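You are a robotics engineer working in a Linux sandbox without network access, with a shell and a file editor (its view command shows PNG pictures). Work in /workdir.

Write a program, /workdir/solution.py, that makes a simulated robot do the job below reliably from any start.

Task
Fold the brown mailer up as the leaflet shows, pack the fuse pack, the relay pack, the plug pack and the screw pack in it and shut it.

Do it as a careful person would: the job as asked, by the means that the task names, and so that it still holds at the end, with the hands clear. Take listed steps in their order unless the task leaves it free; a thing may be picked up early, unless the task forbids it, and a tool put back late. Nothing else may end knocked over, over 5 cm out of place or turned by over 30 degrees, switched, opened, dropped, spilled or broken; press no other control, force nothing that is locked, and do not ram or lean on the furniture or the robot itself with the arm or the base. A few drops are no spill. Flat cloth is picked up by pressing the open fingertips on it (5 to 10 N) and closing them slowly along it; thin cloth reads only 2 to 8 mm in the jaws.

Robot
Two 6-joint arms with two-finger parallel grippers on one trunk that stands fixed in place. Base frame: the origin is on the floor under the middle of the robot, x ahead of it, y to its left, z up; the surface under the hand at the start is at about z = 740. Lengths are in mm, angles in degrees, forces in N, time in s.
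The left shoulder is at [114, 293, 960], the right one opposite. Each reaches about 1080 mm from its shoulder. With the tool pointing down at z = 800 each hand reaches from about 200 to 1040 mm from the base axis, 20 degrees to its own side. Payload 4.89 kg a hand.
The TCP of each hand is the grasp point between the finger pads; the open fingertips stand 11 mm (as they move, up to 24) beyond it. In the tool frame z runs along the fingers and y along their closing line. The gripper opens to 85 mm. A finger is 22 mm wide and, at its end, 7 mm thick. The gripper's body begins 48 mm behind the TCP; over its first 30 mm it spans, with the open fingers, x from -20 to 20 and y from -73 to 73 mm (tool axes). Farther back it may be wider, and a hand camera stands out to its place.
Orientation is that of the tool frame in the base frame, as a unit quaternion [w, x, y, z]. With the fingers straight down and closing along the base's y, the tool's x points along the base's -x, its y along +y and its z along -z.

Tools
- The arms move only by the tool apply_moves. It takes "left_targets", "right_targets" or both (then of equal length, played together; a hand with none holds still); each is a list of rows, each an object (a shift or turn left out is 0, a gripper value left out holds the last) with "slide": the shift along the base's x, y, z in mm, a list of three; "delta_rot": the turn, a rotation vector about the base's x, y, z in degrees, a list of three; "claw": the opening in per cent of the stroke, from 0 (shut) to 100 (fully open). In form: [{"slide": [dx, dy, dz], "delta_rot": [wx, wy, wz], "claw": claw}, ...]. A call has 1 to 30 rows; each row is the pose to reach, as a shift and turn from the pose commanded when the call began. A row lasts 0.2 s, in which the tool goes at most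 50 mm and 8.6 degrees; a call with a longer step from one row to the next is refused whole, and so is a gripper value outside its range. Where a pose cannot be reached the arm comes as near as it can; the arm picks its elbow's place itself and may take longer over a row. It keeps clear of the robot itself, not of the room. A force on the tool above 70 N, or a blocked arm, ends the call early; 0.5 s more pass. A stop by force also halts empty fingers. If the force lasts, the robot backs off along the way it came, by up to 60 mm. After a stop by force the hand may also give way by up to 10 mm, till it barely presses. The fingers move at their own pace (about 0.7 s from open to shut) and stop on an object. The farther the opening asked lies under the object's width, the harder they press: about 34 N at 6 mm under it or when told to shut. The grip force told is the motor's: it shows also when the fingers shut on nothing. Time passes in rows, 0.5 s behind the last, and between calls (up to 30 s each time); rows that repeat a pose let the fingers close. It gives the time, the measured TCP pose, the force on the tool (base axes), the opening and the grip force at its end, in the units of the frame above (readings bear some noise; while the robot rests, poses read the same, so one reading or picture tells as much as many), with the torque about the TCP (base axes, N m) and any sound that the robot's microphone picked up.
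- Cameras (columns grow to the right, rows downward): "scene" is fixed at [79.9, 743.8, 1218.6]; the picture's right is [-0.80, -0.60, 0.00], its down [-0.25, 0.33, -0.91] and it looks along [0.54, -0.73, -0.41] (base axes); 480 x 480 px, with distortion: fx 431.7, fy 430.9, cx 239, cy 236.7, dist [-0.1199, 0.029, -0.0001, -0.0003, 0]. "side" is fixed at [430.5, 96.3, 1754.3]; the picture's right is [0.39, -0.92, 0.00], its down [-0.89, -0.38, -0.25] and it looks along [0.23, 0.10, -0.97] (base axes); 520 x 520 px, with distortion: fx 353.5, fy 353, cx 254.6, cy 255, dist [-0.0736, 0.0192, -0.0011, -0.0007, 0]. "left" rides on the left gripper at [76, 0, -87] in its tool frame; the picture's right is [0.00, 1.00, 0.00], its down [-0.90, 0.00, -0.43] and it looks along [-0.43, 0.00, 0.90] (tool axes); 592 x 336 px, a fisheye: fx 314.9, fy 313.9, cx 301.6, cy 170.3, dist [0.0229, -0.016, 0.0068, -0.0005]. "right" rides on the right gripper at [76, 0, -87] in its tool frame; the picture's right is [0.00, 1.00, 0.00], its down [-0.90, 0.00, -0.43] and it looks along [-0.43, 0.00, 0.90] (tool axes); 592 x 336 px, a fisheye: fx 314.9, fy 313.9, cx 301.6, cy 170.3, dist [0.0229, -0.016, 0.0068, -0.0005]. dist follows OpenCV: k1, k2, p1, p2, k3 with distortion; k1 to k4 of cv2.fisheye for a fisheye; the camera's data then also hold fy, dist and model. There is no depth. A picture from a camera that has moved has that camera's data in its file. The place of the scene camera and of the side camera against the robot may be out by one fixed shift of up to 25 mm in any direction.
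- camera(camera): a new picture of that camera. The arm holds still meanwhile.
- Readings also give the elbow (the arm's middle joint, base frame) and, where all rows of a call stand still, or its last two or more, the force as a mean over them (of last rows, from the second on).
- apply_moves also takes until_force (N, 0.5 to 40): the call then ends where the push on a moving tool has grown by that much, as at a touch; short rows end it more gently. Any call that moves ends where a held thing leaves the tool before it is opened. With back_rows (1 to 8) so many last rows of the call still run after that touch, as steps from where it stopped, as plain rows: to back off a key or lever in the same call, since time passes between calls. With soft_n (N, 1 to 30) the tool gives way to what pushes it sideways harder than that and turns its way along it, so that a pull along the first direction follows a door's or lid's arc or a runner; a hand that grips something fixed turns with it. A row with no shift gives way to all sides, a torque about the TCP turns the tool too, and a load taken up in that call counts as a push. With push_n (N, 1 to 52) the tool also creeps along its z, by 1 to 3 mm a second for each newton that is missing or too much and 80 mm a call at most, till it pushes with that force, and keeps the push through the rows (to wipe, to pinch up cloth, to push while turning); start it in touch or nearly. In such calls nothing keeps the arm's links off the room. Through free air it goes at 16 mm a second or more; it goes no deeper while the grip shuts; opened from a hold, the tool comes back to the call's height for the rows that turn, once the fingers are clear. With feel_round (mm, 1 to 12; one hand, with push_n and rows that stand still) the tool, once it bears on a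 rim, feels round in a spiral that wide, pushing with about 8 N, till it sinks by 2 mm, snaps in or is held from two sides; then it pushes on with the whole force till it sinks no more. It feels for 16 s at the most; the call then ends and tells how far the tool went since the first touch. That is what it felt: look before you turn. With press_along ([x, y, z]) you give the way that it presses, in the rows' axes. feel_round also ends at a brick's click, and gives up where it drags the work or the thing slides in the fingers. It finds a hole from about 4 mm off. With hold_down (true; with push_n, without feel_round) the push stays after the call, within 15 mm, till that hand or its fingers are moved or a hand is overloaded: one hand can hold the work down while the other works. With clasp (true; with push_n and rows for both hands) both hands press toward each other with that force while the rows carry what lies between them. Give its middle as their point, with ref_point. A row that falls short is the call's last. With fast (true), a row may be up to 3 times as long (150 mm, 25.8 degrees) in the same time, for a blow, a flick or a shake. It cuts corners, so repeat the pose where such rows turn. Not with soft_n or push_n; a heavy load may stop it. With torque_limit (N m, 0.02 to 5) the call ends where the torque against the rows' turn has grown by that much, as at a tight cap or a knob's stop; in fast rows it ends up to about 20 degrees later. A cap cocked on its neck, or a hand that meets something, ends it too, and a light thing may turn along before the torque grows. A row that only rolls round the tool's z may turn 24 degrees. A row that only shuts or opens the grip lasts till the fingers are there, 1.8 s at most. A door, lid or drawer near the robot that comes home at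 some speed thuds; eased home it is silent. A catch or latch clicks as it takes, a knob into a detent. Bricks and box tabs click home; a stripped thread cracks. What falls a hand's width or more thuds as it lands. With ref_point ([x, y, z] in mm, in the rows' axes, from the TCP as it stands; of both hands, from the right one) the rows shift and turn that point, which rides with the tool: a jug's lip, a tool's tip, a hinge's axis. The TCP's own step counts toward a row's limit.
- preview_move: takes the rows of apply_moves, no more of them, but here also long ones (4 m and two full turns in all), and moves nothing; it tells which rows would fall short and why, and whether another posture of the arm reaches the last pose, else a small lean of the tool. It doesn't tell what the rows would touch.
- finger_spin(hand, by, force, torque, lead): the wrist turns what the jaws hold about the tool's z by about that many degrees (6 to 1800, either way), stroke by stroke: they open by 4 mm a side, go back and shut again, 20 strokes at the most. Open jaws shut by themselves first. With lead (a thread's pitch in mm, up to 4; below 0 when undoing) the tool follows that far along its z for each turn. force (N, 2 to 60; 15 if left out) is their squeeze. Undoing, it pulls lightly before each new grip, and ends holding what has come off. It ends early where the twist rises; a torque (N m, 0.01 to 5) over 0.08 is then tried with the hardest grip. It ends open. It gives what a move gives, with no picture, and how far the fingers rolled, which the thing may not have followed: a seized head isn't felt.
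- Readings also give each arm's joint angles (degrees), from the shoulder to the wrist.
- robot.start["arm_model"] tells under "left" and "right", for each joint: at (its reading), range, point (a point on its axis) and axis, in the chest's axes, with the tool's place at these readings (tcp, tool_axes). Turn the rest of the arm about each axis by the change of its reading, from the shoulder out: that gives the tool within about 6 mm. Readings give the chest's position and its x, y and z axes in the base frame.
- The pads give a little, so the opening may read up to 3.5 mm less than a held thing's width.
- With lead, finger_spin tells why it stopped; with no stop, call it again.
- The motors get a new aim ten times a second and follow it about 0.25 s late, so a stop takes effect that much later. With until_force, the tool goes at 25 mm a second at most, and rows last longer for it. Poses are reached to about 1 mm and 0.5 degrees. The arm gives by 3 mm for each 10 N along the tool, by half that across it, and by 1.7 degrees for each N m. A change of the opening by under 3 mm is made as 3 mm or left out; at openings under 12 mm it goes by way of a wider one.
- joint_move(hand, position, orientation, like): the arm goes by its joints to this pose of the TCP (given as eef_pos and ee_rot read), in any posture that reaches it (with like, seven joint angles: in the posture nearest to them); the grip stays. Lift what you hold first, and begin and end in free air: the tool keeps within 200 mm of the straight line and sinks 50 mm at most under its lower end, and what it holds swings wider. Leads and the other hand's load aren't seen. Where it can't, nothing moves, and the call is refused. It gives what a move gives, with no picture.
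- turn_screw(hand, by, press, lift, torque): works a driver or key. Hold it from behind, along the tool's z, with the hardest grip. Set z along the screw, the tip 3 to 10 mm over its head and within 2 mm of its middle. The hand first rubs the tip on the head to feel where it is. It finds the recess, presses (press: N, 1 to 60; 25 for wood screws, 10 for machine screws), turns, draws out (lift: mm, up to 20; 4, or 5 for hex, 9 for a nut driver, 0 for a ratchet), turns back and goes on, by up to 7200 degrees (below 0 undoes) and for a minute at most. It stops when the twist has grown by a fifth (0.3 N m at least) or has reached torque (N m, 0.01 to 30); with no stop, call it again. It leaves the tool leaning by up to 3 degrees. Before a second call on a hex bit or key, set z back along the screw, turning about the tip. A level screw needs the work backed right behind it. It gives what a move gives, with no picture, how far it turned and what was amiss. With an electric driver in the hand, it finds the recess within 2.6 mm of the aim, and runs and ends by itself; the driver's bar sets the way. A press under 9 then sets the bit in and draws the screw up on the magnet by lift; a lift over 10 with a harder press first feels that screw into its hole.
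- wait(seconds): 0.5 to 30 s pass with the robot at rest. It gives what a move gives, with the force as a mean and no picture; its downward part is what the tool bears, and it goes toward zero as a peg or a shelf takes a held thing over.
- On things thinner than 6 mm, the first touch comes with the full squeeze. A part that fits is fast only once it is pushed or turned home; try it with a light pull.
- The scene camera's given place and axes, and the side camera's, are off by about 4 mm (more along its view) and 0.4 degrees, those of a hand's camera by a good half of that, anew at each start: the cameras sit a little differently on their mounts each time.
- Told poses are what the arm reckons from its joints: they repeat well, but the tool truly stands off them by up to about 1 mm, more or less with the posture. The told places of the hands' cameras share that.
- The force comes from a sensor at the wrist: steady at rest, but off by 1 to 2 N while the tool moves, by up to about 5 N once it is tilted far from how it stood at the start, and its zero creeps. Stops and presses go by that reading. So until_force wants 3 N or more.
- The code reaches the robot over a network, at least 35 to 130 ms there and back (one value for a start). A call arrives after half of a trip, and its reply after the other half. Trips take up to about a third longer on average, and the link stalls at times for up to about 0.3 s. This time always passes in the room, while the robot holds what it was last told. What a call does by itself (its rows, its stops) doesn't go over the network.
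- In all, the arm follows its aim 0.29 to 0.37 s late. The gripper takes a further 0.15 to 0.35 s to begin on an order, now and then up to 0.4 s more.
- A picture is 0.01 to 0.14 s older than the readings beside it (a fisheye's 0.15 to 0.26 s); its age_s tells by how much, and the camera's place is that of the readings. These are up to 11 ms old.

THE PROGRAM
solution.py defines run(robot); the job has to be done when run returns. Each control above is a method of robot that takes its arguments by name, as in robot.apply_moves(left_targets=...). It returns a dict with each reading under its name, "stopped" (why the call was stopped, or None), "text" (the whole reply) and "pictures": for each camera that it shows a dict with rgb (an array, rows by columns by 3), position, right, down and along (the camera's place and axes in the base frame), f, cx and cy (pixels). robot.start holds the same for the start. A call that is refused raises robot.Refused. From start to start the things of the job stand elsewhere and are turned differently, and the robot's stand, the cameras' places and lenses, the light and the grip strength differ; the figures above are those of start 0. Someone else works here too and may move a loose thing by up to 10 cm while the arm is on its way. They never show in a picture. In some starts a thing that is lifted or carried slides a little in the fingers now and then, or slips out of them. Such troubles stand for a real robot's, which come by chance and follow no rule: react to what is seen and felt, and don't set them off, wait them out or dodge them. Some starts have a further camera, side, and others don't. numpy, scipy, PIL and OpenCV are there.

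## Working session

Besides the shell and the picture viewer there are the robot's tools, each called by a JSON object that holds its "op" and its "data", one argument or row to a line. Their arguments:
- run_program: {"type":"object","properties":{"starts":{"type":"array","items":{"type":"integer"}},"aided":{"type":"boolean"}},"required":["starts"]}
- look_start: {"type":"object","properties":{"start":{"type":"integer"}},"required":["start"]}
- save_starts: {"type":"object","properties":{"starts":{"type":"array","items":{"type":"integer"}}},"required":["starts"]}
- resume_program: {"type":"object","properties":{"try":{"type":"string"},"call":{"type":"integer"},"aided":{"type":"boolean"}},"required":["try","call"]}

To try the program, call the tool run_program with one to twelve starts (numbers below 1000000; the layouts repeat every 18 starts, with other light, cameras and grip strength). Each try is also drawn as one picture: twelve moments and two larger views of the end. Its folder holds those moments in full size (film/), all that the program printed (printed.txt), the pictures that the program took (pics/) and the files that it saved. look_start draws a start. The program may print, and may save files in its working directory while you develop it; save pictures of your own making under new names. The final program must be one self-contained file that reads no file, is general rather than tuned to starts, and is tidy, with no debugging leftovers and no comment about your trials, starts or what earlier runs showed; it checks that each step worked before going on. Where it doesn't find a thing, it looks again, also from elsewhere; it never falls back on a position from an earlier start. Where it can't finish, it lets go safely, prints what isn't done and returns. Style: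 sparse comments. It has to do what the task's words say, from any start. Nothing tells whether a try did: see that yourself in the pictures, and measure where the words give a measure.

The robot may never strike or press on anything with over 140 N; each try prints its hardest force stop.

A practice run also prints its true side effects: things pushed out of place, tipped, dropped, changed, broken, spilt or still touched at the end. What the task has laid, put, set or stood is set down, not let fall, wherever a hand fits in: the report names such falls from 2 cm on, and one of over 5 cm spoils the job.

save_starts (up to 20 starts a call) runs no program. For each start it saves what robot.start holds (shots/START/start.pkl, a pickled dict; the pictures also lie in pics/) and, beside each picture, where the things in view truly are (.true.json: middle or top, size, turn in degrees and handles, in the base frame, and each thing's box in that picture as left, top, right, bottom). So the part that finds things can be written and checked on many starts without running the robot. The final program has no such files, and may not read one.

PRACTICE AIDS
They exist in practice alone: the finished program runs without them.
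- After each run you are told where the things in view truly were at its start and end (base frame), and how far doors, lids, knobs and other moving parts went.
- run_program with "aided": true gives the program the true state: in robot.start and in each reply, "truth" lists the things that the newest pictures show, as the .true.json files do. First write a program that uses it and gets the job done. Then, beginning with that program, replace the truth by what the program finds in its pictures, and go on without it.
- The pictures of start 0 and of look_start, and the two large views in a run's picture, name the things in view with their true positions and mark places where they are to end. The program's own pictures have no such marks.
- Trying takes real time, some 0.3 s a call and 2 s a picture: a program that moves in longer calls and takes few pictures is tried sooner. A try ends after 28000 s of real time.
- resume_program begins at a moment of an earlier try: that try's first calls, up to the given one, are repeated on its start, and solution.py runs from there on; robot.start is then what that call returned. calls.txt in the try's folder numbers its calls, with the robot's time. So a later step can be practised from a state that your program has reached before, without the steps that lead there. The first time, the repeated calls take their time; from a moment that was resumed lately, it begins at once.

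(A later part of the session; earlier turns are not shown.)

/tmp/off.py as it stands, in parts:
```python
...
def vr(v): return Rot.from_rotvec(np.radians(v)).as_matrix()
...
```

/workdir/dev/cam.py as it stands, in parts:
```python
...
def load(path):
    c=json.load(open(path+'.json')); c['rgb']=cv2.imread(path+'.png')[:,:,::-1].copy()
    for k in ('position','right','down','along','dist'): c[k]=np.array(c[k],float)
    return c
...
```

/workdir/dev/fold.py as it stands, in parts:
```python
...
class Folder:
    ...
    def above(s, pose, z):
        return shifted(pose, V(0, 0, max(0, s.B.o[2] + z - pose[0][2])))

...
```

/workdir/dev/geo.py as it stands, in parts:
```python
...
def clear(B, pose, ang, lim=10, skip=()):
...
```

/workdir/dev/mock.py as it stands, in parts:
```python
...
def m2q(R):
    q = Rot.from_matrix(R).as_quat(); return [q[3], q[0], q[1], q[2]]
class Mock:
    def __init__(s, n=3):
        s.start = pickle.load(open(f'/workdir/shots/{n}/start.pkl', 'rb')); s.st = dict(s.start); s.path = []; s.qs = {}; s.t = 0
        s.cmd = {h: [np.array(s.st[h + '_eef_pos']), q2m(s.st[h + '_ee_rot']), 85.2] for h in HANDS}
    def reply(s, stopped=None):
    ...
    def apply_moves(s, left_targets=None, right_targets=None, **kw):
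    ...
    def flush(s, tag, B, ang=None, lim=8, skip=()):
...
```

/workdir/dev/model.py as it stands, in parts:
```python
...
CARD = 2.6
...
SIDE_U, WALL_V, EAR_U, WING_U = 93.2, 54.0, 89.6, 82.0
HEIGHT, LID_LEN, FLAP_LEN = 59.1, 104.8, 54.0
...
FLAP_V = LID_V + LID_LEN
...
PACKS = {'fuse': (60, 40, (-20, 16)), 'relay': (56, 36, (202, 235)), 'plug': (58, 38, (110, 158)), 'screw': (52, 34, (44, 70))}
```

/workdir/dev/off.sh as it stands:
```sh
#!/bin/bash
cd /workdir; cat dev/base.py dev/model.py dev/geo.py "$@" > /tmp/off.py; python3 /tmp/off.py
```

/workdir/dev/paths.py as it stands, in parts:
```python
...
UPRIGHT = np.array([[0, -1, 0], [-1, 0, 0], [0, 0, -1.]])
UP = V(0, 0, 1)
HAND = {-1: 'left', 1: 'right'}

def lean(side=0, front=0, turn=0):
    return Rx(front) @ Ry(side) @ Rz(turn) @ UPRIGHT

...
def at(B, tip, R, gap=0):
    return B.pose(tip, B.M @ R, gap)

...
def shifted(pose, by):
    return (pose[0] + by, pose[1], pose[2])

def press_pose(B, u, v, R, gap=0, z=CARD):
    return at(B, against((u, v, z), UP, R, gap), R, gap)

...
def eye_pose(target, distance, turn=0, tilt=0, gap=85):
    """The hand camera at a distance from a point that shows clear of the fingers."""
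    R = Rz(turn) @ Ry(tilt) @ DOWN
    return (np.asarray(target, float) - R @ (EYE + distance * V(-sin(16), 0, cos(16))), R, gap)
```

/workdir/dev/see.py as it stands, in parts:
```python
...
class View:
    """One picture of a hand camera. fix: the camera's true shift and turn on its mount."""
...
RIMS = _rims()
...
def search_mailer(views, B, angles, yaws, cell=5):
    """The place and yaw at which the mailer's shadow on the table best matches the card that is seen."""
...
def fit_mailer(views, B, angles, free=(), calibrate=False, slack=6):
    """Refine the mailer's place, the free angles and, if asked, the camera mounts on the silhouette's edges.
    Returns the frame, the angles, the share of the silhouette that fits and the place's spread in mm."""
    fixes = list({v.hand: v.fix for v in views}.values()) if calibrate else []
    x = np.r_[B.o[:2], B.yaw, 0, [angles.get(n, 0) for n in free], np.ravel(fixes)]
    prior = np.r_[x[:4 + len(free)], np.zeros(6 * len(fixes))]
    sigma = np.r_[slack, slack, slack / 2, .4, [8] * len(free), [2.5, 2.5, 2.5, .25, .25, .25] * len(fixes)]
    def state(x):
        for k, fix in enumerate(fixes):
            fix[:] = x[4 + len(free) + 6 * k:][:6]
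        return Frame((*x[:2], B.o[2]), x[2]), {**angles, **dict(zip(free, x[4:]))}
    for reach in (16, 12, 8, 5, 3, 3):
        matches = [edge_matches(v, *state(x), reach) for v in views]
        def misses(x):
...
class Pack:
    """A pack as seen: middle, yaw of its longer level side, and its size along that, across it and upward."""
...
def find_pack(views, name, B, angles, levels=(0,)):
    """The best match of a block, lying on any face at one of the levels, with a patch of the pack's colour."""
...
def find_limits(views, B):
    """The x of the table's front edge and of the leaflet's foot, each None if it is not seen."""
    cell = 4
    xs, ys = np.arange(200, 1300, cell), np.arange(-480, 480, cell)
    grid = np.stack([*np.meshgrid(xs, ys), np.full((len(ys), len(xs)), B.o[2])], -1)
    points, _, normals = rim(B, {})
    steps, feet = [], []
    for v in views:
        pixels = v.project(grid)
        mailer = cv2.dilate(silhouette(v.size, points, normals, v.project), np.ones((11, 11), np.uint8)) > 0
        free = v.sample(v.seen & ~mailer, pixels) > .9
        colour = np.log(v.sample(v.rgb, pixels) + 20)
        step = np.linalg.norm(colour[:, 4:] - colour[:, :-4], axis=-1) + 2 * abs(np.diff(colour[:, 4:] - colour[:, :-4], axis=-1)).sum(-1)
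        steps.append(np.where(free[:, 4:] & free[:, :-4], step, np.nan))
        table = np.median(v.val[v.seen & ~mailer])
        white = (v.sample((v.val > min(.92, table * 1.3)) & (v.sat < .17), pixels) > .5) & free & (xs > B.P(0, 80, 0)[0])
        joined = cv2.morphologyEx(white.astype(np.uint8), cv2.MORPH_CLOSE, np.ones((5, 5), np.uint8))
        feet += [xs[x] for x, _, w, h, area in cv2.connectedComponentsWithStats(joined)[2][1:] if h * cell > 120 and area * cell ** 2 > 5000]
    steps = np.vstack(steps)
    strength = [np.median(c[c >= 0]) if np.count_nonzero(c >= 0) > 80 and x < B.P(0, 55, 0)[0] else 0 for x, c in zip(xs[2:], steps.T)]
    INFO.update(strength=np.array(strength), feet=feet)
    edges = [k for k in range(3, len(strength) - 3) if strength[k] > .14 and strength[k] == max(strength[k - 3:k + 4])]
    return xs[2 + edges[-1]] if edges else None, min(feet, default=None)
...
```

View /workdir/dev/a.png

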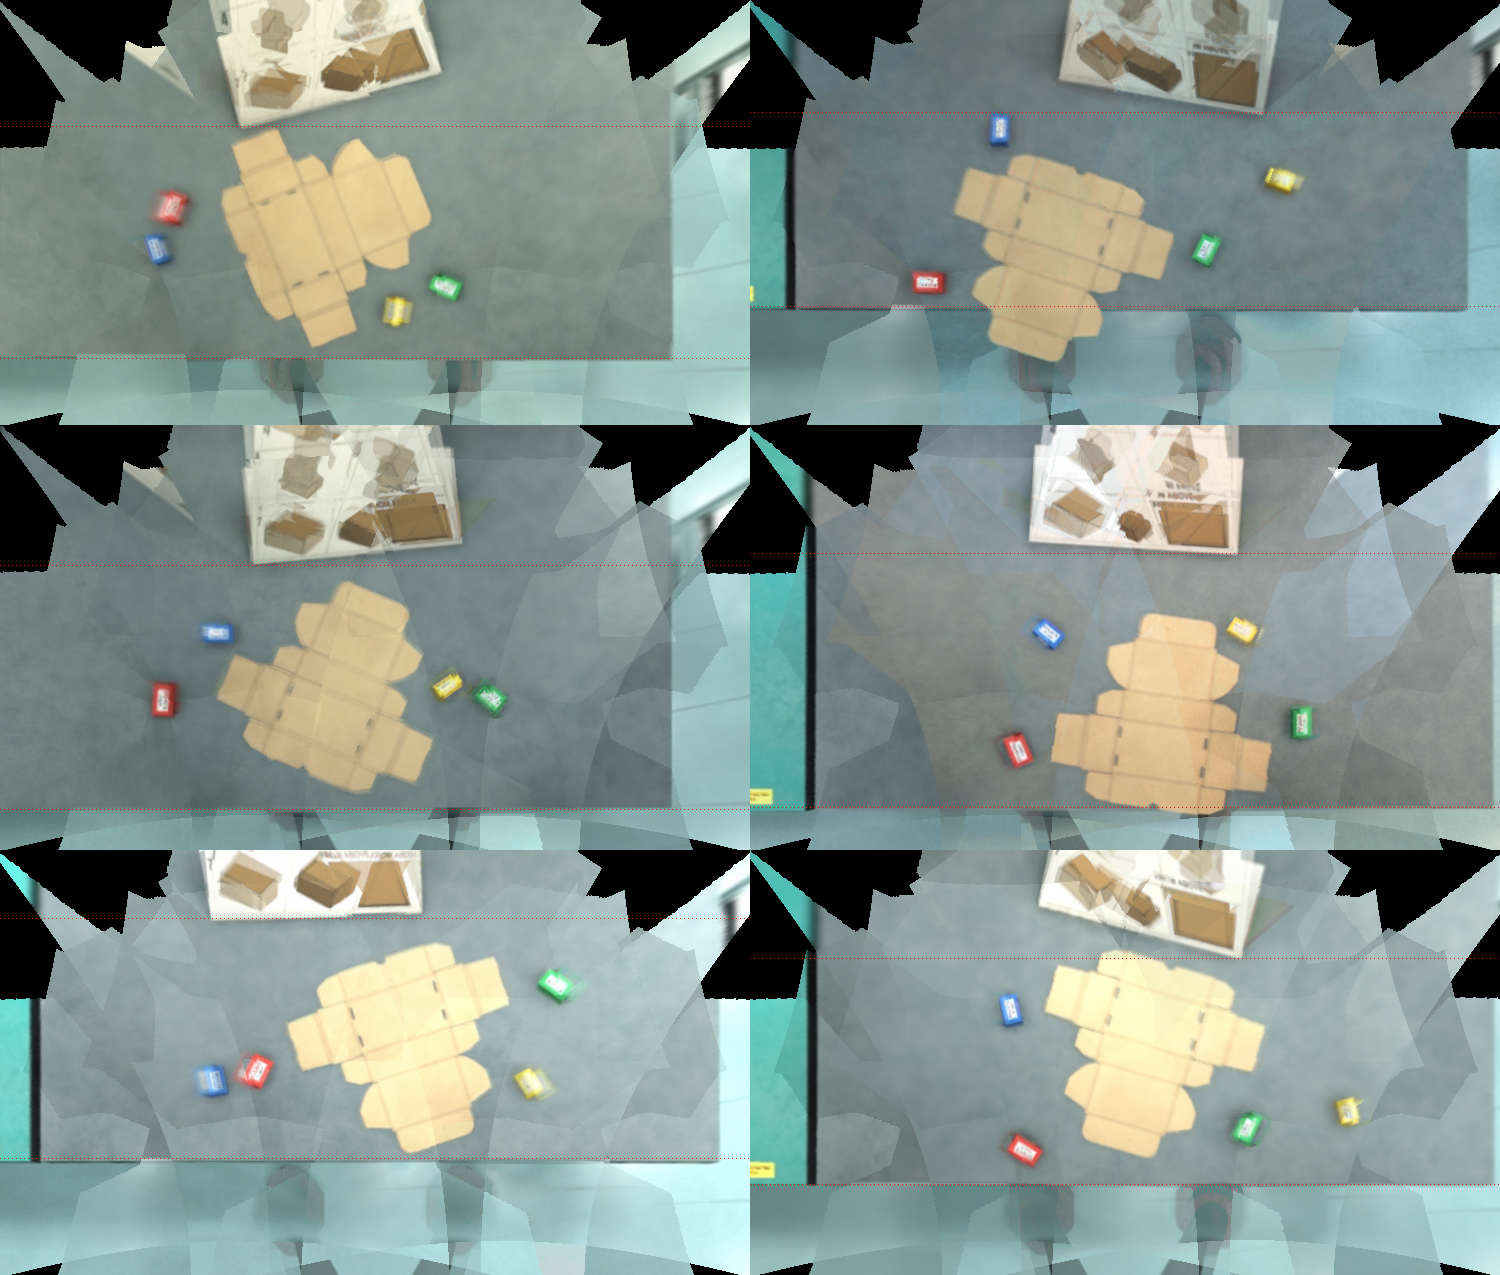

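```bash
cd /workdir; grep -hE "rocked|down |free|eased|back done|squared|front done|ear done" runs/0{23,27,32}_start3/log.txt | cut -c1-150 | head -30; grep -hE "wing done|flap done|entry" runs/032_start3/log.txt | cut -c1-150 | tail -4
```

```text
[12 35s] eased B=61 F=1 | box [-0. 29. 49.] 0 t62 | l [-0.1 95.8  6. ] F[-0.2 -2.5 24.1] g0 | r [ -2.3 -42.3 136.3] F[ 0.  -0.1  0.2] g40
[15 38s] free F=1 | box [-0. 29. 48.] 0 t60 | l [-180.2  118.4  115.9] F[ 0.8 -0.2 -0.3] g60 | r [ -2.1 -41.6 135.8] F[ 0.3 -0.2  0.3] g40
[17 43s] rocked B=52 F=1 | box [0.9 2.  1. ] 3 t0 | l [-180.5   -0.     7.1] F[ 0.9 -0.5  0.1] g60 | r [  -2.1 -123.1    9.3] F[-0.5 -0.3  0.6] g40
[19 44s] down B=52 F=1 | box [0.9 2.  1. ] 3 t0 | l [-180.5   -0.     7.1] F[ 0.8 -0.7  0.3] g60 | r [  -1.5 -137.6   13.8] F[ 0.3 -0.1  0.3] g40
[29 68s] eased B=50 F=1 | box [1. 2. 1.] -2 t0 | l [-162.4  144.7   90.3] F[ 1.3 -1.2 -0.4] g0 | r [ 11.9 -27.    6.4] F[ 3.3 -2.7 24.6] g0
[31 70s] back done B=50 F=1 | box [1. 2. 1.] -2 t0 | l [-228.3  199.9  126. ] F[ 1.5 -0.9 -0.8] g0 | r [ 11.7 -27.    6.3] F[ 3.4 -2.3 23.9] g0
[47 104s] front done B=44 F=31 LFE=-3 LOW=6 RFE=-1 | box [ 6.3 40.1 35. ] 12 t38 | l [-80.7  77.    4.7] F[-0.9  2.9 13.8] g0 | r [ 15.2 -76.5  53. ] 
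[54 119s] ear done B=46 LOW=6 RFE=10 RIW=-2 ROW=4 RWT=-2 | box [-29.1   7.7  36. ] 7 t40 | l [-78.3  53.8   5.1] F[-2.6  2.2 13.5] g0 | r [175.2 -31.4
[60 128s] ear done B=46 F=27 LOW=6 RIW=-2 RWT=-2 | box [-28.1   7.5  36. ] 7 t40 | l [-78.   53.8   5. ] F[-1.2  2.  13.6] g0 | r [145.2 122.7  74.4] 
[70 147s] ear done B=50 F=27 | box [32.  7. 43.] -24 t50 | l [-151.6  -15.2   71.4] F[ 1.6 -1.2 -1. ] g0 | r [63.2 67.9 58.4] F[ 0.8 -1.   1.1] g0
[76 160s] ear done B=45 F=27 | box [46.9  7.1 40. ] -63 t45 | l [-151.5   48.8   71.7] F[ 1.6 -1.1 -1. ] g0 | r [63.2 67.9 58.4] F[ 0.5 -1.1  1. ] g0
[88 184s] eased B=50 F=27 | box [57.  21.6 43. ] 3 t50 | l [-218.9    0.4   74.9] F[ 0.7  1.1 -0.2] g46 | r [-46.6  42.2  58.3] F[ 1.3 -0.   0.4] g0
[10 71s] eased B=98 LBE=-42 RBE=-42 | box [0. 0. 2.] -1 t0 | l [-181.2    8.3    5.4] F[ 2.7 -6.2 41.3] g62 | r [62.2 69.3 43.9] F[ 0.8 -0.3  0.9] g0
[12 73s] back done LBE=-42 RBE=-33 | box [0. 0. 2.] -1 t0 | l [-181.2    8.4    5.4] F[ 2.9 -6.3 40.4] g62 | r [172.1  73.6  71.5] F[0.8 0.1 1.3] g0
[25 106s] front done B=97 LBE=-42 LFE=1 LIW=1 | box [-7. 46.  2.] 12 t0 | l [-182.5    9.1    4.7] F[ 1.2  0.1 39.6] g63 | r [  40.6 -124.2   89.3] F[
[32 122s] ear done LBE=-42 LFE=1 LIW=1 | l [-179.4    0.3    4.8] F[ 0.1  0.2 38.9] g64 | r [172.2 -29.2  74.2] F[-0.2  0.1  0. ] g0
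[3 78s] squared B=90 LBE=-42 RBE=-33 | l [-181.4    5.5    5.5] F[ 3.5 -6.3 40.9] g62 | r [71.8 27.5 35.9] F[-0.3  0.4  0.2] g0
[19 120s] front done F=88 LFE=-40 RFE=-40 | box [0. 3. 1.] 1 t0 | r [  89.5 -109.5   89.4] F[-0.1 -0.1  0. ] g0
[26 136s] ear done RFE=82 | box [-1.  0.  1.] 0 t0 | r [171.5 -29.9  73.9] F[-0.4  0.   0.4] g0
[33 152s] ear done  | box [-1.  0.  1.] 0 t0 | r [178.2  24.1  72.4] F[-0.3  0.3  0.2] g0
[45 178s] ear done F=88 LFE=84 | l [-171.8  -29.    74.1] F[ 2.5 -0.6 -0.3] g0
[52 194s] ear done B=88 | box [0. 1. 1.] 0 t0 | l [-178.9   25.4   71.9] F[ 2.  -1.5 -1.7] g0
[54 198s] squared B=90 | l [-171.9   79.6   68.6] F[ 1.6 -0.6 -1.4] g0
[56 203s] squared F=92 | l [-175.4  -78.6   69.6] F[ 1.8 -0.7 -0.9] g0
[65 222s] eased LIW=1 LWT=1 | l [-232.9    1.1   66.9] F[ 1.   0.9 -0.6] g46
[105 278s] eased RIW=1 RWT=1 | box [-1.  0.  2.] 0 t0 | r [230.   -0.1  65.9] F[ 0.5 -0.2 -0.5] g46
[174 389s] down lid=92 RBE=86 RIW=28 RLW=-68 ROW=31 RWT=95 tuck=87 | box [-2.  0.  1.] 0 t0 | l [-10.2 -58.9  56.1] F[0.2 1.  0.7] g66
[137 326s] wing done  | box [ 1.9 -8.   3. ] -4 t1 | l [-89.4 -15.4  32.7] F[ 0.4 -1.1  3.1] g12 | r [139.7  16.3 138.5] F[0.  0.5 0.5] g0
[149 352s] wing done LLW=92 | box [-3.   2.1  4. ] 0 t1 | l [-141.    16.5  137.9] F[ 2.5 -1.4 -1.1] g0
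[158 369s] flap done F=90 ROW=38 RWT=85 tuck=42 | box [-1.  1.  3.] 0 t1 | l [-20.4   4.4 214. ] F[ 2.2  0.9 -2. ] g30 | r [ 99.3 -27.3  57. ] F[ 6.6 
[160 372s] entry RIW=36 | box [0. 1. 3.] 0 t1 | l [ -9.9  51.7 187.6] F[ 0.5  0.8 -0.3] g16
```

```bash
cd /workdir; cp -r dev dev_old; cat > dev/base.py <<'E'
"""Fold a roll-end mailer from its flat blank, pack four packs in it and shut it. Units: mm, degrees, N."""
import re

import cv2
import numpy as np
from scipy.optimize import least_squares
from scipy.spatial.transform import Rotation

HANDS = ('left', 'right')
HAND = {-1: 'left', 1: 'right'}
SIDE = {-1: 'L', 1: 'R'}
STROKE = 85.2
TABLE_GUESS = 740


class Stuck(Exception):
    """A step cannot be done."""


class Blocked(Stuck):
    """A move was stopped or fell short."""


class Slipped(Stuck):
    """A carried thing left the fingers."""


def V(*a):
    return np.array(a, float)


def unit(v):
    return np.asarray(v, float) / np.linalg.norm(v)


def sin(a):
    return np.sin(np.radians(a))


def cos(a):
    return np.cos(np.radians(a))


def wrap(a, period=360):
    return (a + period / 2) % period - period / 2


def steps(a, b, most):
    return np.linspace(a, b, int(np.ceil(abs(b - a) / most)) + 1)


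def turned(vector):
    return Rotation.from_rotvec(np.radians(vector)).as_matrix()


def turn_of(R):
    return np.degrees(Rotation.from_matrix(R).as_rotvec())


def Rx(a):
    return turned((a, 0, 0))


def Ry(a):
    return turned((0, a, 0))


def Rz(a):
    return turned((0, 0, a))


UP = V(0, 0, 1)
DOWN = np.diag([-1., 1., -1.])


def tip_len(gap):
    """How far the fingertips stand beyond the TCP."""
    return np.sqrt(57.5 ** 2 - (37 - (STROKE - min(gap, STROKE)) / 2) ** 2) - 33


class Frame:
    def __init__(self, origin, yaw):
        self.o, self.yaw, self.M = np.array(origin, float), yaw, Rz(yaw)

    def P(self, *p):
        return self.o + self.M @ np.ravel(p)

    def inv(self, p):
        return (p - self.o) @ self.M


class Arms:
    """Moves both hands through absolute poses, each a (place, rotation, gap); None keeps a part as it is."""

    def __init__(self, robot):
        self.robot, self.last = robot, robot.start
        self.p, self.R = {}, {}
        self.heard = ''
        for h in HANDS:
            self.sync(h)

    def sync(self, h):
        self.p[h], self.R[h] = self.pos(h), self.rot(h)

    def pos(self, h):
        return V(*self.last[h + '_eef_pos'])

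    def rot(self, h):
        return Rotation.from_quat(np.roll(self.last[h + '_ee_rot'], -1)).as_matrix()

    def gap(self, h):
        return self.last[h + '_finger_gap']

    def force(self, h):
        return V(*self.last[h + '_contact_force'])

    def tips(self, h):
        return self.pos(h) + self.rot(h)[:, 2] * tip_len(self.gap(h))

    def rows(self, ways, step, hold):
        now = {h: (self.p[h], self.R[h]) for h in ways}
        rows = {h: [] for h in ways}
        for i in range(max(map(len, ways.values()))):
            legs = {}
            for h, way in ways.items():
                p, R, gap = way[min(i, len(way) - 1)]
                p0, R0 = now[h]
                now[h] = (p0 if p is None else p, R0 if R is None else R)
                legs[h] = (p0, R0, now[h][0] - p0, turn_of(now[h][1] @ R0.T), gap)
            n = max(1, *(int(np.ceil(max(np.linalg.norm(d) / step, np.linalg.norm(w) / 8) - 1e-6)) for _, _, d, w, _ in legs.values()))
            for h, (p0, R0, d, w, gap) in legs.items():
                rows[h] += [(p0 + d * k / n, turned(w * k / n) @ R0, gap) for k in range(1, n + 1)]
        return {h: r + r[-1:] * hold for h, r in rows.items()}

    def row(self, h, p, R, gap):
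        row = {'slide': (p - self.p[h]).tolist(), 'delta_rot': turn_of(R @ self.R[h].T).tolist()}
        if gap is not None:
            row['claw'] = float(np.clip(gap / STROKE * 100, 0, 100))
        return row

    def move(self, ways, step=40, hold=0, carrying=False, **options):
        """Play the hands' lists of poses together. Tells whether a touch that was asked for ended the move."""
        rows = self.rows(ways, step, hold)
        for k in range(0, len(next(iter(rows.values()))), 30):
            part = {h: r[k:k + 30] for h, r in rows.items()}
            self.last = self.robot.apply_moves(**{h + '_targets': [self.row(h, *pose) for pose in part[h]] for h in part}, **options)
            self.heard += ' '.join(re.findall('heard:.*', self.last['text']))
            stopped = self.last['stopped']
            for h in part:
                self.p[h], self.R[h] = part[h][-1][:2]
                if stopped or 'push_n' in options:
                    self.sync(h)
            if stopped and 'held thing left' in stopped:
                if carrying:
                    raise Slipped('a pack slipped out of the fingers')
                done = k + int(re.search(r'row (\d+)', stopped).group(1)) - 1
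                return self.move({h: r[done:] for h, r in rows.items()}, 48, **options)
            if stopped and 'until_force' in options:
                return True
            if stopped or any(np.linalg.norm(self.pos(h) - self.p[h]) > 22 for h in part):
                raise Blocked(stopped or 'a hand fell short of its aim')
        return False

    def follow(self, h, way, **options):
        return self.move({h: way}, **options)

    def go(self, h, p=None, R=None, gap=None, **options):
        return self.move({h: [(p, R, gap)]}, **options)
E
python - <<'E'
import re
m=open('dev/model.py').read().replace('vr(','turned(')
open('dev/model.py','w').write(m)
s=open('dev/see.py').read().replace('vr(','turned(')
s=re.sub(r'\bs\.','self.',s); s=re.sub(r'\(s([,)])',r'(self\1',s)
s=s.replace("strength[k] > .14","strength[k] > .3")
s=s.replace("prior = np.r_[x[:4 + len(free)], np.zeros(6 * len(fixes))]","prior = x.copy()")
open('dev/see.py','w').write(s)
p=open('dev/paths.py').read()
p=p.replace("UP = V(0, 0, 1)\nHAND = {-1: 'left', 1: 'right'}\n","")
p=p.replace("    return B.pose(tip, B.M @ R, gap)","    return (B.P(tip) - B.M @ R[:, 2] * tip_len(gap), B.M @ R, gap)")
p=p.replace("def press_pose","""def above(pose, z):
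    return shifted(pose, UP * max(0, z - pose[0][2]))

def press_pose""")
p+='''
def watch_pose(B, s, out=0):
    """The camera out over one side of the box, from where walls, ears and wings stand against the table."""
    return at(B, (s * (135 + out), 0, 165), lean(s * 8, 0, s * 80), 30)

def notch_pose(B, s, z, out=0):
    """Shut fingertips in the notch between a back ear and a wing of the flat blank."""
    return at(B, (s * (120 + out), 119.5 + out / 5, z), lean(0, 0, s * 90))

def pack_pose(middle, yaw, height, gap):
    """The fingers beside a pack, their tips a little over its underside; the hand leans toward its camera."""
    return at(Frame(middle - UP * height / 2, yaw - 90), (0, 0, max(6.5, height - 18)), lean(0, 13), gap)
'''
open('dev/paths.py','w').write(p)
E
cat > dev/job.py <<'E'

PIVOT = V(0, 45, 0)
OUTLINE = np.vstack([points for points, _ in RIMS.values()])
UPRIGHT_PARTS = ('back', 'front', 'lid', 'flap')


class Bench:
    """What is known of the things on the table, and the means to look at them and to handle the packs."""

    def __init__(self, robot):
        self.A = Arms(robot)
        self.fix = {h: np.zeros(6) for h in HANDS}
        self.B = Frame((650, 0, TABLE_GUESS), -90)
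        self.angles = {}
        self.packs = {}
        self.edge = self.foot = self.carried = None

    def snap(self, *hands):
        A = self.A
        grippers = {h: (A.pos(h), A.rot(h), A.gap(h)) for h in HANDS}
        return [View(A.robot.camera(camera=h)['pictures'][h], h, grippers, self.fix[h]) for h in hands]

    def rise(self, hands, height):
        A = self.A
        ways = {h: [above((A.p[h], None, None), self.B.o[2] + height)] for h in hands if A.p[h][2] < self.B.o[2] + height - 5}
        if ways:
            A.move(ways)

    def views_from(self, plan, x=0, y=0):
        views = []
        for (ahead, out), distance, turn, tilt in plan:
            self.A.move({h: [eye_pose((x + ahead, y + s * out, self.B.o[2]), distance, s * turn, tilt)] for h, s in zip(HANDS, (1, -1))})
            views += self.snap(*HANDS)
        return views

    def locate(self, views, yaws=None, **options):
        """Fit the mailer where it is believed to be and, failing that, search the table for it."""
        angles = self.angles
        for search in (False, True)[yaws is not None:]:
            B = search_mailer(views, self.B, angles, self.B.yaw + np.arange(-50, 51, 5) if yaws is None else yaws) if search else self.B
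            B, found, share, spread = fit_mailer(views, B, angles, **options)
            self.note(f'fit search={search} share {share:.2f} spread {spread:.1f}', B, found)
            if share > .6 and spread < 2:
                self.B, self.angles = B, found
                return True
        return False

    def survey(self):
        """Find the blank, the packs, the table's front edge and the leaflet, and gauge the table's height."""
        views = []
        for plan in (SURVEY, WIDER_SURVEY):
            views += self.views_from(plan)
            if self.locate(views, range(-180, 180, 5), calibrate=True):
                self.packs = {name: find_pack(views, name, self.B, {}) for name in PACKS}
                self.edge, self.foot = find_limits(views, self.B)
                if all(self.packs.values()) and self.edge and self.foot:
                    break
        else:
            raise Stuck('the blank, a pack, the leaflet or the edge of the table was not found')
        self.note(f'limits {self.edge} {self.foot}')
        middle = self.B.P(0, 60, 0)
        h = HANDS[int(middle[1] < 0)]
        self.A.follow(h, [at(Frame(middle, -90), (0, 0, z), UPRIGHT) for z in (120, 22)], hold=1)
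        if not self.touch(h, -UP, 40):
            raise Stuck('the table was not felt')
        self.B.o[2] = self.A.tips(h)[2] - CARD
        self.note(f'table {self.B.o[2]:.1f}')
        self.stand_by(h)

    def touch(self, h, way, reach, force=5, **options):
        return self.A.go(h, self.A.p[h] + way * reach, until_force=force, step=2.5, **options)

    def stand_by(self, *hands):
        self.rise(hands, 200)
        self.A.move({h: [(V(560, 330 if h == 'left' else -330, self.B.o[2] + 240), DOWN, None)] for h in hands})

    def hunt(self, name):
        """Look over the whole table for a pack that is not where it was."""
        for plan in (SURVEY, WIDER_SURVEY):
            self.rise(HANDS, 260)
            views = self.views_from(plan)
            pack = find_pack(views, name, self.B, self.angles)
            if pack:
                self.packs[name] = pack
                self.stand_by(*HANDS)
                return
        raise Stuck(f'the {name} pack was not found')

    def grasp(self, name):
        """Take a pack by its width, looking again on the way down. Returns the hand."""
        A = self.A
        for _ in range(6):
            pack = self.packs[name]
            h = HANDS[int(pack.place[1] < self.B.o[1])]
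            self.rise([h], 110)
            for height, leeway in ((120, 25), (34, 6)):
                yaw = wrap(pack.yaw, 180)
                pose = pack_pose(pack.place, yaw, pack.size[2], pack.size[1] + 18)
                A.follow(h, [shifted(pose, UP * height)])
                seen = find_pack(self.snap(h), name, self.B, self.angles)
                self.note(f'{name} at {height}', seen)
                if not seen:
                    break
                moved = np.linalg.norm(seen.place - pack.place) + abs(wrap(seen.yaw - pack.yaw, 180))
                pack = self.packs[name] = seen
                if moved > leeway:
                    break
            else:
                pack.yaw = yaw + wrap(pack.yaw - yaw, 180)
                pose = pack_pose(pack.place, pack.yaw, pack.size[2], pack.size[1] + 18)
                A.follow(h, [shifted(pose, UP * 22)])
                if not A.follow(h, [pose], until_force=8, step=5):
                    A.go(h, gap=pack.size[1] - 8)
                    self.note('grasped')
                    if abs(A.gap(h) - pack.size[1] + 1) < 4:
                        self.carried = h
                        return h
                A.go(h, gap=pack.size[1] + 20)
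            if not seen:
                self.hunt(name)
        raise Stuck(f'the {name} pack could not be grasped')

    def carry(self, h, pack, way):
        try:
            self.A.follow(h, way, step=30, carrying=True)
            if self.A.gap(h) < pack.size[1] - 5:
                raise Slipped('a pack slipped out of the fingers')
        except Slipped:
            self.carried = None
            raise

    def set_down(self, h, width):
        """Lower the held pack till it bears, and let it go. Returns the TCP's height at that."""
        A = self.A
        self.touch(h, -UP, 32, 6)
        height = A.pos(h)[2]
        A.go(h, gap=width + 6)
        self.carried = None
        return height

    def route(self, goal):
        """The next stroke toward the goal as frames of the blank, clear of the leaflet; a stroke turns it by up to 95 degrees."""
        B = self.B
        turn = wrap(goal.yaw - B.yaw)
        last = abs(turn) <= 95
        yaws = steps(B.yaw, B.yaw + (turn if last else turn - np.sign(turn) * 87), 4)
        reach = max(((OUTLINE - PIVOT) @ Rz(a)[0]).max() for a in yaws)
        start, end = B.P(PIVOT), goal.P(PIVOT)
        spot = V(min(end[0], self.foot - 14 - reach), *end[1:])
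        line = lambda a, b: np.linspace(a, b, int(np.linalg.norm(b - a) / 10) + 2)
        corner = V(min(start[0], spot[0]), *start[1:])
        way = [(p, B.yaw) for p in [*line(start, corner), *line(corner, spot)]] + [(spot, a) for a in yaws]
        way += [(p, yaws[-1]) for p in line(spot, end)] if last else []
        return [Frame(p - Rz(a) @ PIVOT, a) for p, a in way]

    def work_place(self):
        """Where the arms can reach every crease: ahead of the robot, the lid away from it."""
        x = min(635, self.foot - FLAP_V - FLAP_LEN - 20)
        if x < self.edge + WALL_V:
            raise Stuck('there is no room to fold between the edge of the table and the leaflet')
        return Frame((x, -10, self.B.o[2]), -90)

    def make_room(self, goal):
        """Move the packs out of the blank's way and the hands' way."""
        frames = self.route(goal)
        if abs(wrap(frames[-1].yaw - goal.yaw)) > 1:
            frames += [Frame(frames[-1].P(PIVOT) - Rz(a) @ PIVOT, a) for a in range(0, 360, 10)]
        swept = np.vstack([OUTLINE[::3] @ F.M.T + F.o for F in frames + [goal]])[:, :2]
        def in_way(p, margin=0):
            u, v, _ = goal.inv(p)
            return abs(u) < 300 + margin and v < 190 + margin or np.linalg.norm(swept - p[:2], axis=1).min() < 58 + margin
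        for _ in range(10):
            pack = min((p for p in self.packs.values() if in_way(p.place)), key=lambda p: -abs(p.place[1]), default=None)
            if not pack:
                return
            h = self.grasp(pack.name)
            pack = self.packs[pack.name]
            others = [p.place for p in self.packs.values() if p is not pack]
            spots = [V(x, y, pack.place[2]) for x in range(max(self.edge + 70, 480), 830, 20) for y in range(-490, 491, 20)]
            spots = [p for p in spots if not in_way(p, 25) and min(np.linalg.norm(p - q) for q in others) > 105]
            spot = min(spots, key=lambda p: np.linalg.norm(p - pack.place))
            end = pack_pose(spot, 0, pack.size[2], 0)[:2] + (None,)
            try:
                self.carry(h, pack, [(self.A.p[h] + UP * 26, None, None), shifted(end, UP * 26), shifted(end, UP * 12)])
                self.set_down(h, pack.size[1] + 10)
                pack.place, pack.yaw = spot, 0
            except Slipped:
                self.A.go(h, gap=STROKE)
                self.hunt(pack.name)
            self.rise([h], 120)
            self.note('parked')
            if abs(self.A.p[h][1]) < 300:
                self.stand_by(h)
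        raise Stuck('the packs could not be moved aside')

    def slide_blank(self, frames):
        """Cage the blank between two fingertips that stand in its notches, and take it along."""
        A, B = self.A, self.B
        left = -1 if sin((frames[0].yaw + frames[-1].yaw) / 2) < 0 else 1
        notch = dict(left=left, right=-left)
        self.rise(HANDS, 120)
        A.move({h: [notch_pose(B, s, 130, 40), notch_pose(B, s, 70, 20)] for h, s in notch.items()})
        if not self.locate(self.snap(*HANDS)) or np.linalg.norm(self.B.o - B.o) + 2 * abs(self.B.yaw - B.yaw) > 12:
            return
        B = self.B
        A.move({h: [notch_pose(B, s, 5, 16)] for h, s in notch.items()}, hold=1)
        z = {}
        for h in HANDS:
            z[h] = .8 + (A.tips(h)[2] - B.o[2] if self.touch(h, -UP, 9) else 0)
            A.follow(h, [notch_pose(B, notch[h], z[h], 16)])
        self.note(f'caging {z}')
        A.move({h: [notch_pose(F, s, z[h]) for F in [B] + frames[1:]] for h, s in notch.items()}, step=11)
        self.B = frames[-1]
        self.note('slid')
        A.move({h: [notch_pose(self.B, s, z[h], 8), notch_pose(self.B, s, 120, 30)] for h, s in notch.items()})

    def bring_blank(self):
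        for _ in range(8):
            goal = self.work_place()
            self.make_room(goal)
            x, y, _ = self.B.o - goal.o
            if -25 < x < 10 and abs(y) < 25 and abs(wrap(self.B.yaw - goal.yaw)) < 4 and self.B.o[0] > self.edge + WALL_V - 5:
                if self.locate(self.views_from(CLOSE_SURVEY, *goal.o[:2]), calibrate=True) and np.linalg.norm(self.B.o - goal.o) < 40:
                    self.B = Frame(self.B.o, wrap(self.B.yaw))
                    return
                continue
            self.slide_blank(self.route(goal))
            self.stand_by(*HANDS)
            if not self.locate(self.views_from(CLOSE_SURVEY[:1], *goal.o[:2])) and not self.locate(self.views_from(SURVEY), range(-180, 180, 5)):
                raise Stuck('the blank was lost from sight')
        raise Stuck('the blank could not be brought before the robot')
E
cat >> dev/paths.py <<'E'

# Pairs of views: (point ahead and out to the hand's side), distance, turn, tilt.
SURVEY = (((560, 250), 520, 0, 5), ((720, 270), 470, 75, 12), ((720, 100), 430, -75, -10))
WIDER_SURVEY = (((800, 200), 460, 0, -5), ((800, 450), 460, 0, -5), ((520, 480), 460, 0, 10))
CLOSE_SURVEY = (((50, 170), 360, 0, 0), ((50, 150), 340, 75, 34), ((50, 90), 320, -75, -12))
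E
cat > dev/dbg.py <<'E'

import pickle, time as _time
np.set_printoptions(precision=1, suppress=True, linewidth=200)
def log(*a):
    with open('log.txt', 'a') as f: print(*a, file=f)
def short(n):
    w = n[13:].split()
    if w[0] in ('left', 'right'):
        return {'front ear': 'fear', 'back ear': 'bear', 'outer wall': 'outer', 'wall top': 'top', 'inner wall': 'inner', 'lid wing': 'wing'}[' '.join(w[1:])] + w[0][0].upper()
    return {'front': 'front', 'back': 'back', 'lid': 'lid', 'tuck': 'flap'}[w[0]]
class Spy:
    def __init__(s, robot):
        s.r, s.start, s.Refused, s.n, s.T, s.t = robot, robot.start, robot.Refused, 0, {}, 0
        s.keep(robot.start)
    def keep(s, r):
        s.t = r.get('t', s.t)
        for t in r.get('truth') or []: s.T[t['name']] = t
        return r
    def __getattr__(s, name):
        def call(**k):
            s.n += 1; r = s.keep(getattr(s.r, name)(**k))
            if r.get('stopped') and 'until_force' not in k: log('   STOP', s.n, r['stopped'][:150])
            return r
        return call
SEEN = {}
def note(self, tag, B=None, angles=None):
    A = self.A; T = A.robot.T; s = ''; m = T.get('brown mailer')
    true = {short(n): t['now'] for n, t in T.items() if 'now' in t}
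    if isinstance(B, Pack):
        q = T.get(B.name + ' pack')
        s += f" h{B.size[2]} m{B.miss:.1f} " + (f"err {B.place - q['centre']} {wrap(B.yaw - q['yaw'], 180):.0f}" if q else f'{B.place}')
    elif B is not None:
        s += f" err {(B.o - m['centre']) @ B.M + (0, 0, 1.3)} {wrap(B.yaw - m['yaw']):.1f}" if m else f' at {B.o} {B.yaw:.1f}'
        s += ''.join(f" {n}={a:.0f}" + (f"/{true[n]:.0f}" if n in true else '') for n, a in angles.items() if abs(a - SEEN.get('a' + n, 0)) >= 2 and not SEEN.update({'a' + n: a}) or abs(a - true.get(n, a)) > 4)
    else:
        B = self.B
        s += ''.join(f" {n}={a:.0f}" for n, a in sorted(true.items()) if abs(a - SEEN.get(n, 0)) >= 2 and not SEEN.update({n: a}))
        if m:
            d = B.inv(V(*m['centre']))
            if np.abs(d[:2]).max() > 1.6 or abs(wrap(m['yaw'] - B.yaw)) > 1 or m['tilt'] > 1: s += f" | box {d} {wrap(m['yaw'] - B.yaw):.0f} t{m['tilt']}"
        for h in HANDS:
            tip = A.tips(h)
            if np.abs(tip - SEEN.get(h, 0)).max() > 1.5: SEEN[h] = tip; s += f" | {h[0]} {B.inv(tip).round().astype(int)} F{(B.M.T @ A.force(h)).round().astype(int)} g{A.gap(h):.0f}"
        if A.heard != SEEN.get('heard', ''): s += ' ' + A.heard[len(SEEN.get('heard', '')):]; SEEN['heard'] = A.heard
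    log(f"[{A.robot.n + BASE[0]} {A.robot.t:.0f}s]", tag, s)
    if isinstance(A.robot, Spy): pickle.dump({k: v for k, v in self.__dict__.items() if k != 'A'} | dict(B=(self.B.o, self.B.yaw), packs={n: p and p.__dict__ for n, p in self.packs.items()}, cmd=(A.p, A.R)), open(f'st{A.robot.n + BASE[0]:03d}.pkl', 'wb'))
Bench.note = note
BASE = [0]
def restore(J, run, call):
    st = pickle.load(open(f'/workdir/runs/{run}/st{call:03d}.pkl', 'rb')); BASE[0] = call
    J.A.p, J.A.R = st.pop('cmd'); J.__dict__.update(st); J.B = Frame(*st['B']); J.packs = {n: p and Pack(**p) for n, p in st['packs'].items()}
E
cat > dev/o4.py <<'E'
def rep(A,B,tag,cam=None): A.r.flush(tag,B)
for yaw in (-90, -135, -185, -45, 5):
    r=Mock(); A=Arms(r); B=Frame([690,-10,740],yaw); B=Frame(B.P(-PIVOT),yaw)
    A.move({h:[notch_pose(B,s,120,30)] for s,h in HAND.items()}); r.flush('', B) if 0 else r.path.clear()
    A.move({h:[notch_pose(B,s,1)] for s,h in HAND.items()}); r.flush(f'yaw {yaw}',B)
r=Mock(); A=Arms(r); B=Frame([635,-10,740],-90)
for (ahead, out), distance, turn, tilt in CLOSE_SURVEY+WIDER_SURVEY:
    x,y=(635,-10) if ahead<100 else (0,0)
    A.move({h: [eye_pose((x + ahead, y + s * out, 740), distance, s * turn, tilt)] for h, s in zip(HANDS, (1, -1))}); print(A.p['left']); r.flush('v',B)
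E
sed -i 's/\bvr(/turned(/g; s/\brv(/turn_of(/g' dev/geo.py dev/mock.py; sed -i "s/Rot.from_matrix/Rotation.from_matrix/; s/q2m(s.st\[h + '_ee_rot'\])/Rotation.from_quat(np.roll(s.st[h + '_ee_rot'], -1)).as_matrix()/" dev/mock.py; sed -i '1i np.set_printoptions(precision=1, suppress=True, linewidth=200)' dev/geo.py
dev/off.sh dev/paths.py dev/see.py dev/job.py dev/mock.py dev/o4.py
```

```text
5s yaw -90: el 71/72<74 q5 115..124/116..125 q6 90..90/90..90 q7 -78..-76/-80..-78 aa 154 gg 135 low 164  
6s yaw -135: el 36/96<97 q5 99..110/127..136 q6 90..90/90..90 q7 -118..-117/-34..-32 aa 127 gg 135 low 164  
7s yaw -185: el -26/105<106 q5 73..79/130..140 q6 90..90/90..90 q7 201..201/27..27 aa 49 gg 135 low 89 ERR 40 
6s yaw -45: el 95/39<96 q5 126..135/100..111 q6 90..90/90..90 q7 -32..-31/-119..-118 aa 125 gg 135 low 164  
7s yaw 5: el 103/5<104 q5 129..139/83..104 q6 90..90/90..90 q7 29..29/200..200 aa 48 gg 135 low 164  
[661.8 160.  999.1]
2s v: el 83/85<89 q5 102..106/103..107 q6 90..90/90..90 q7 -1..12/2..10 aa 254 gg 999 low 398  
[715.9 255.4 948.7]
5s v: el 79/79<83 q5 96..104/95..104 q6 59..87/60..88 q7 16..62/15..61 aa 285 gg 999 low 317  
[670.  135.8 953.2]
9s v: el 78/78<92 q5 95..120/94..120 q6 60..79/61..79 q7 -65..56/-67..54 aa 279 gg 999 low 318  
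[ 718.4  200.  1089.4]
12s v: el 70/70<91 q5 99..119/99..119 q6 80..91/80..91 q7 -58..8/-59..8 aa 284 gg 999 low 362  
[ 718.4  450.  1089.4]
14s v: el 73/73<78 q5 100..101/100..101 q6 89..90/89..90 q7 -15..4/-15..4 aa 385 gg 999 low 488  
[ 531.7  480.  1098.6]
16s v: el 81/81<93 q5 85..98/85..98 q6 89..94/89..94 q7 -21..-16/-21..-16 aa 710 gg 999 low 490  
```

```bash
cd /workdir; ls; ls dev dev_old; wc -l dev/*.py; cat dev/mk.sh dev/off.sh dev/L
```

```text
dev
dev_old
pics
runs
shots
solution.py
start0
dev:
L
a.png
b.png
base.py
cam.py
chk.py
col.py
dbg.py
e1.py
e2.py
e3.py
e4.py
e5.py
fold.py
geo.py
job.py
m0.png
m1.png
mk.sh
mock.py
model.py
mont.py
o012.png
o016.png
o1.py
o2.py
o3.py
o4.py
o5.py
off.sh
paths.py
see.py
seq.py
summ.py
t1.py
tv.py

dev_old:
L
a.png
b.png
base.py
cam.py
chk.py
col.py
e1.py
e2.py
e3.py
e4.py
e5.py
fold.py
geo.py
m0.png
m1.png
mk.sh
mock.py
model.py
mont.py
o012.png
o016.png
o1.py
o2.py
o3.py
o4.py
o5.py
off.sh
paths.py
see.py
seq.py
summ.py
t1.py
tv.py
  168 dev/base.py
   23 dev/cam.py
    5 dev/chk.py
   29 dev/col.py
   51 dev/dbg.py
   27 dev/e1.py
   15 dev/e2.py
    7 dev/e3.py
    2 dev/e4.py
    8 dev/e5.py
  268 dev/fold.py
   91 dev/geo.py
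  231 dev/job.py
   50 dev/mock.py
   52 dev/model.py
   11 dev/mont.py
   19 dev/o1.py
   19 dev/o2.py
   11 dev/o3.py
    9 dev/o4.py
   20 dev/o5.py
  140 dev/paths.py
  240 dev/see.py
   16 dev/seq.py
    9 dev/summ.py
   14 dev/t1.py
   25 dev/tv.py
 1560 total
#!/bin/bash
cd /workdir; cat dev/base.py "$@" > solution.py
#!/bin/bash
cd /workdir; cat dev/base.py dev/model.py dev/geo.py "$@" > /tmp/off.py; python3 /tmp/off.py
#!/bin/bash
d=$(ls -d /workdir/runs/* | tail -1); echo $d; cat $(find $d -name log.txt)
```

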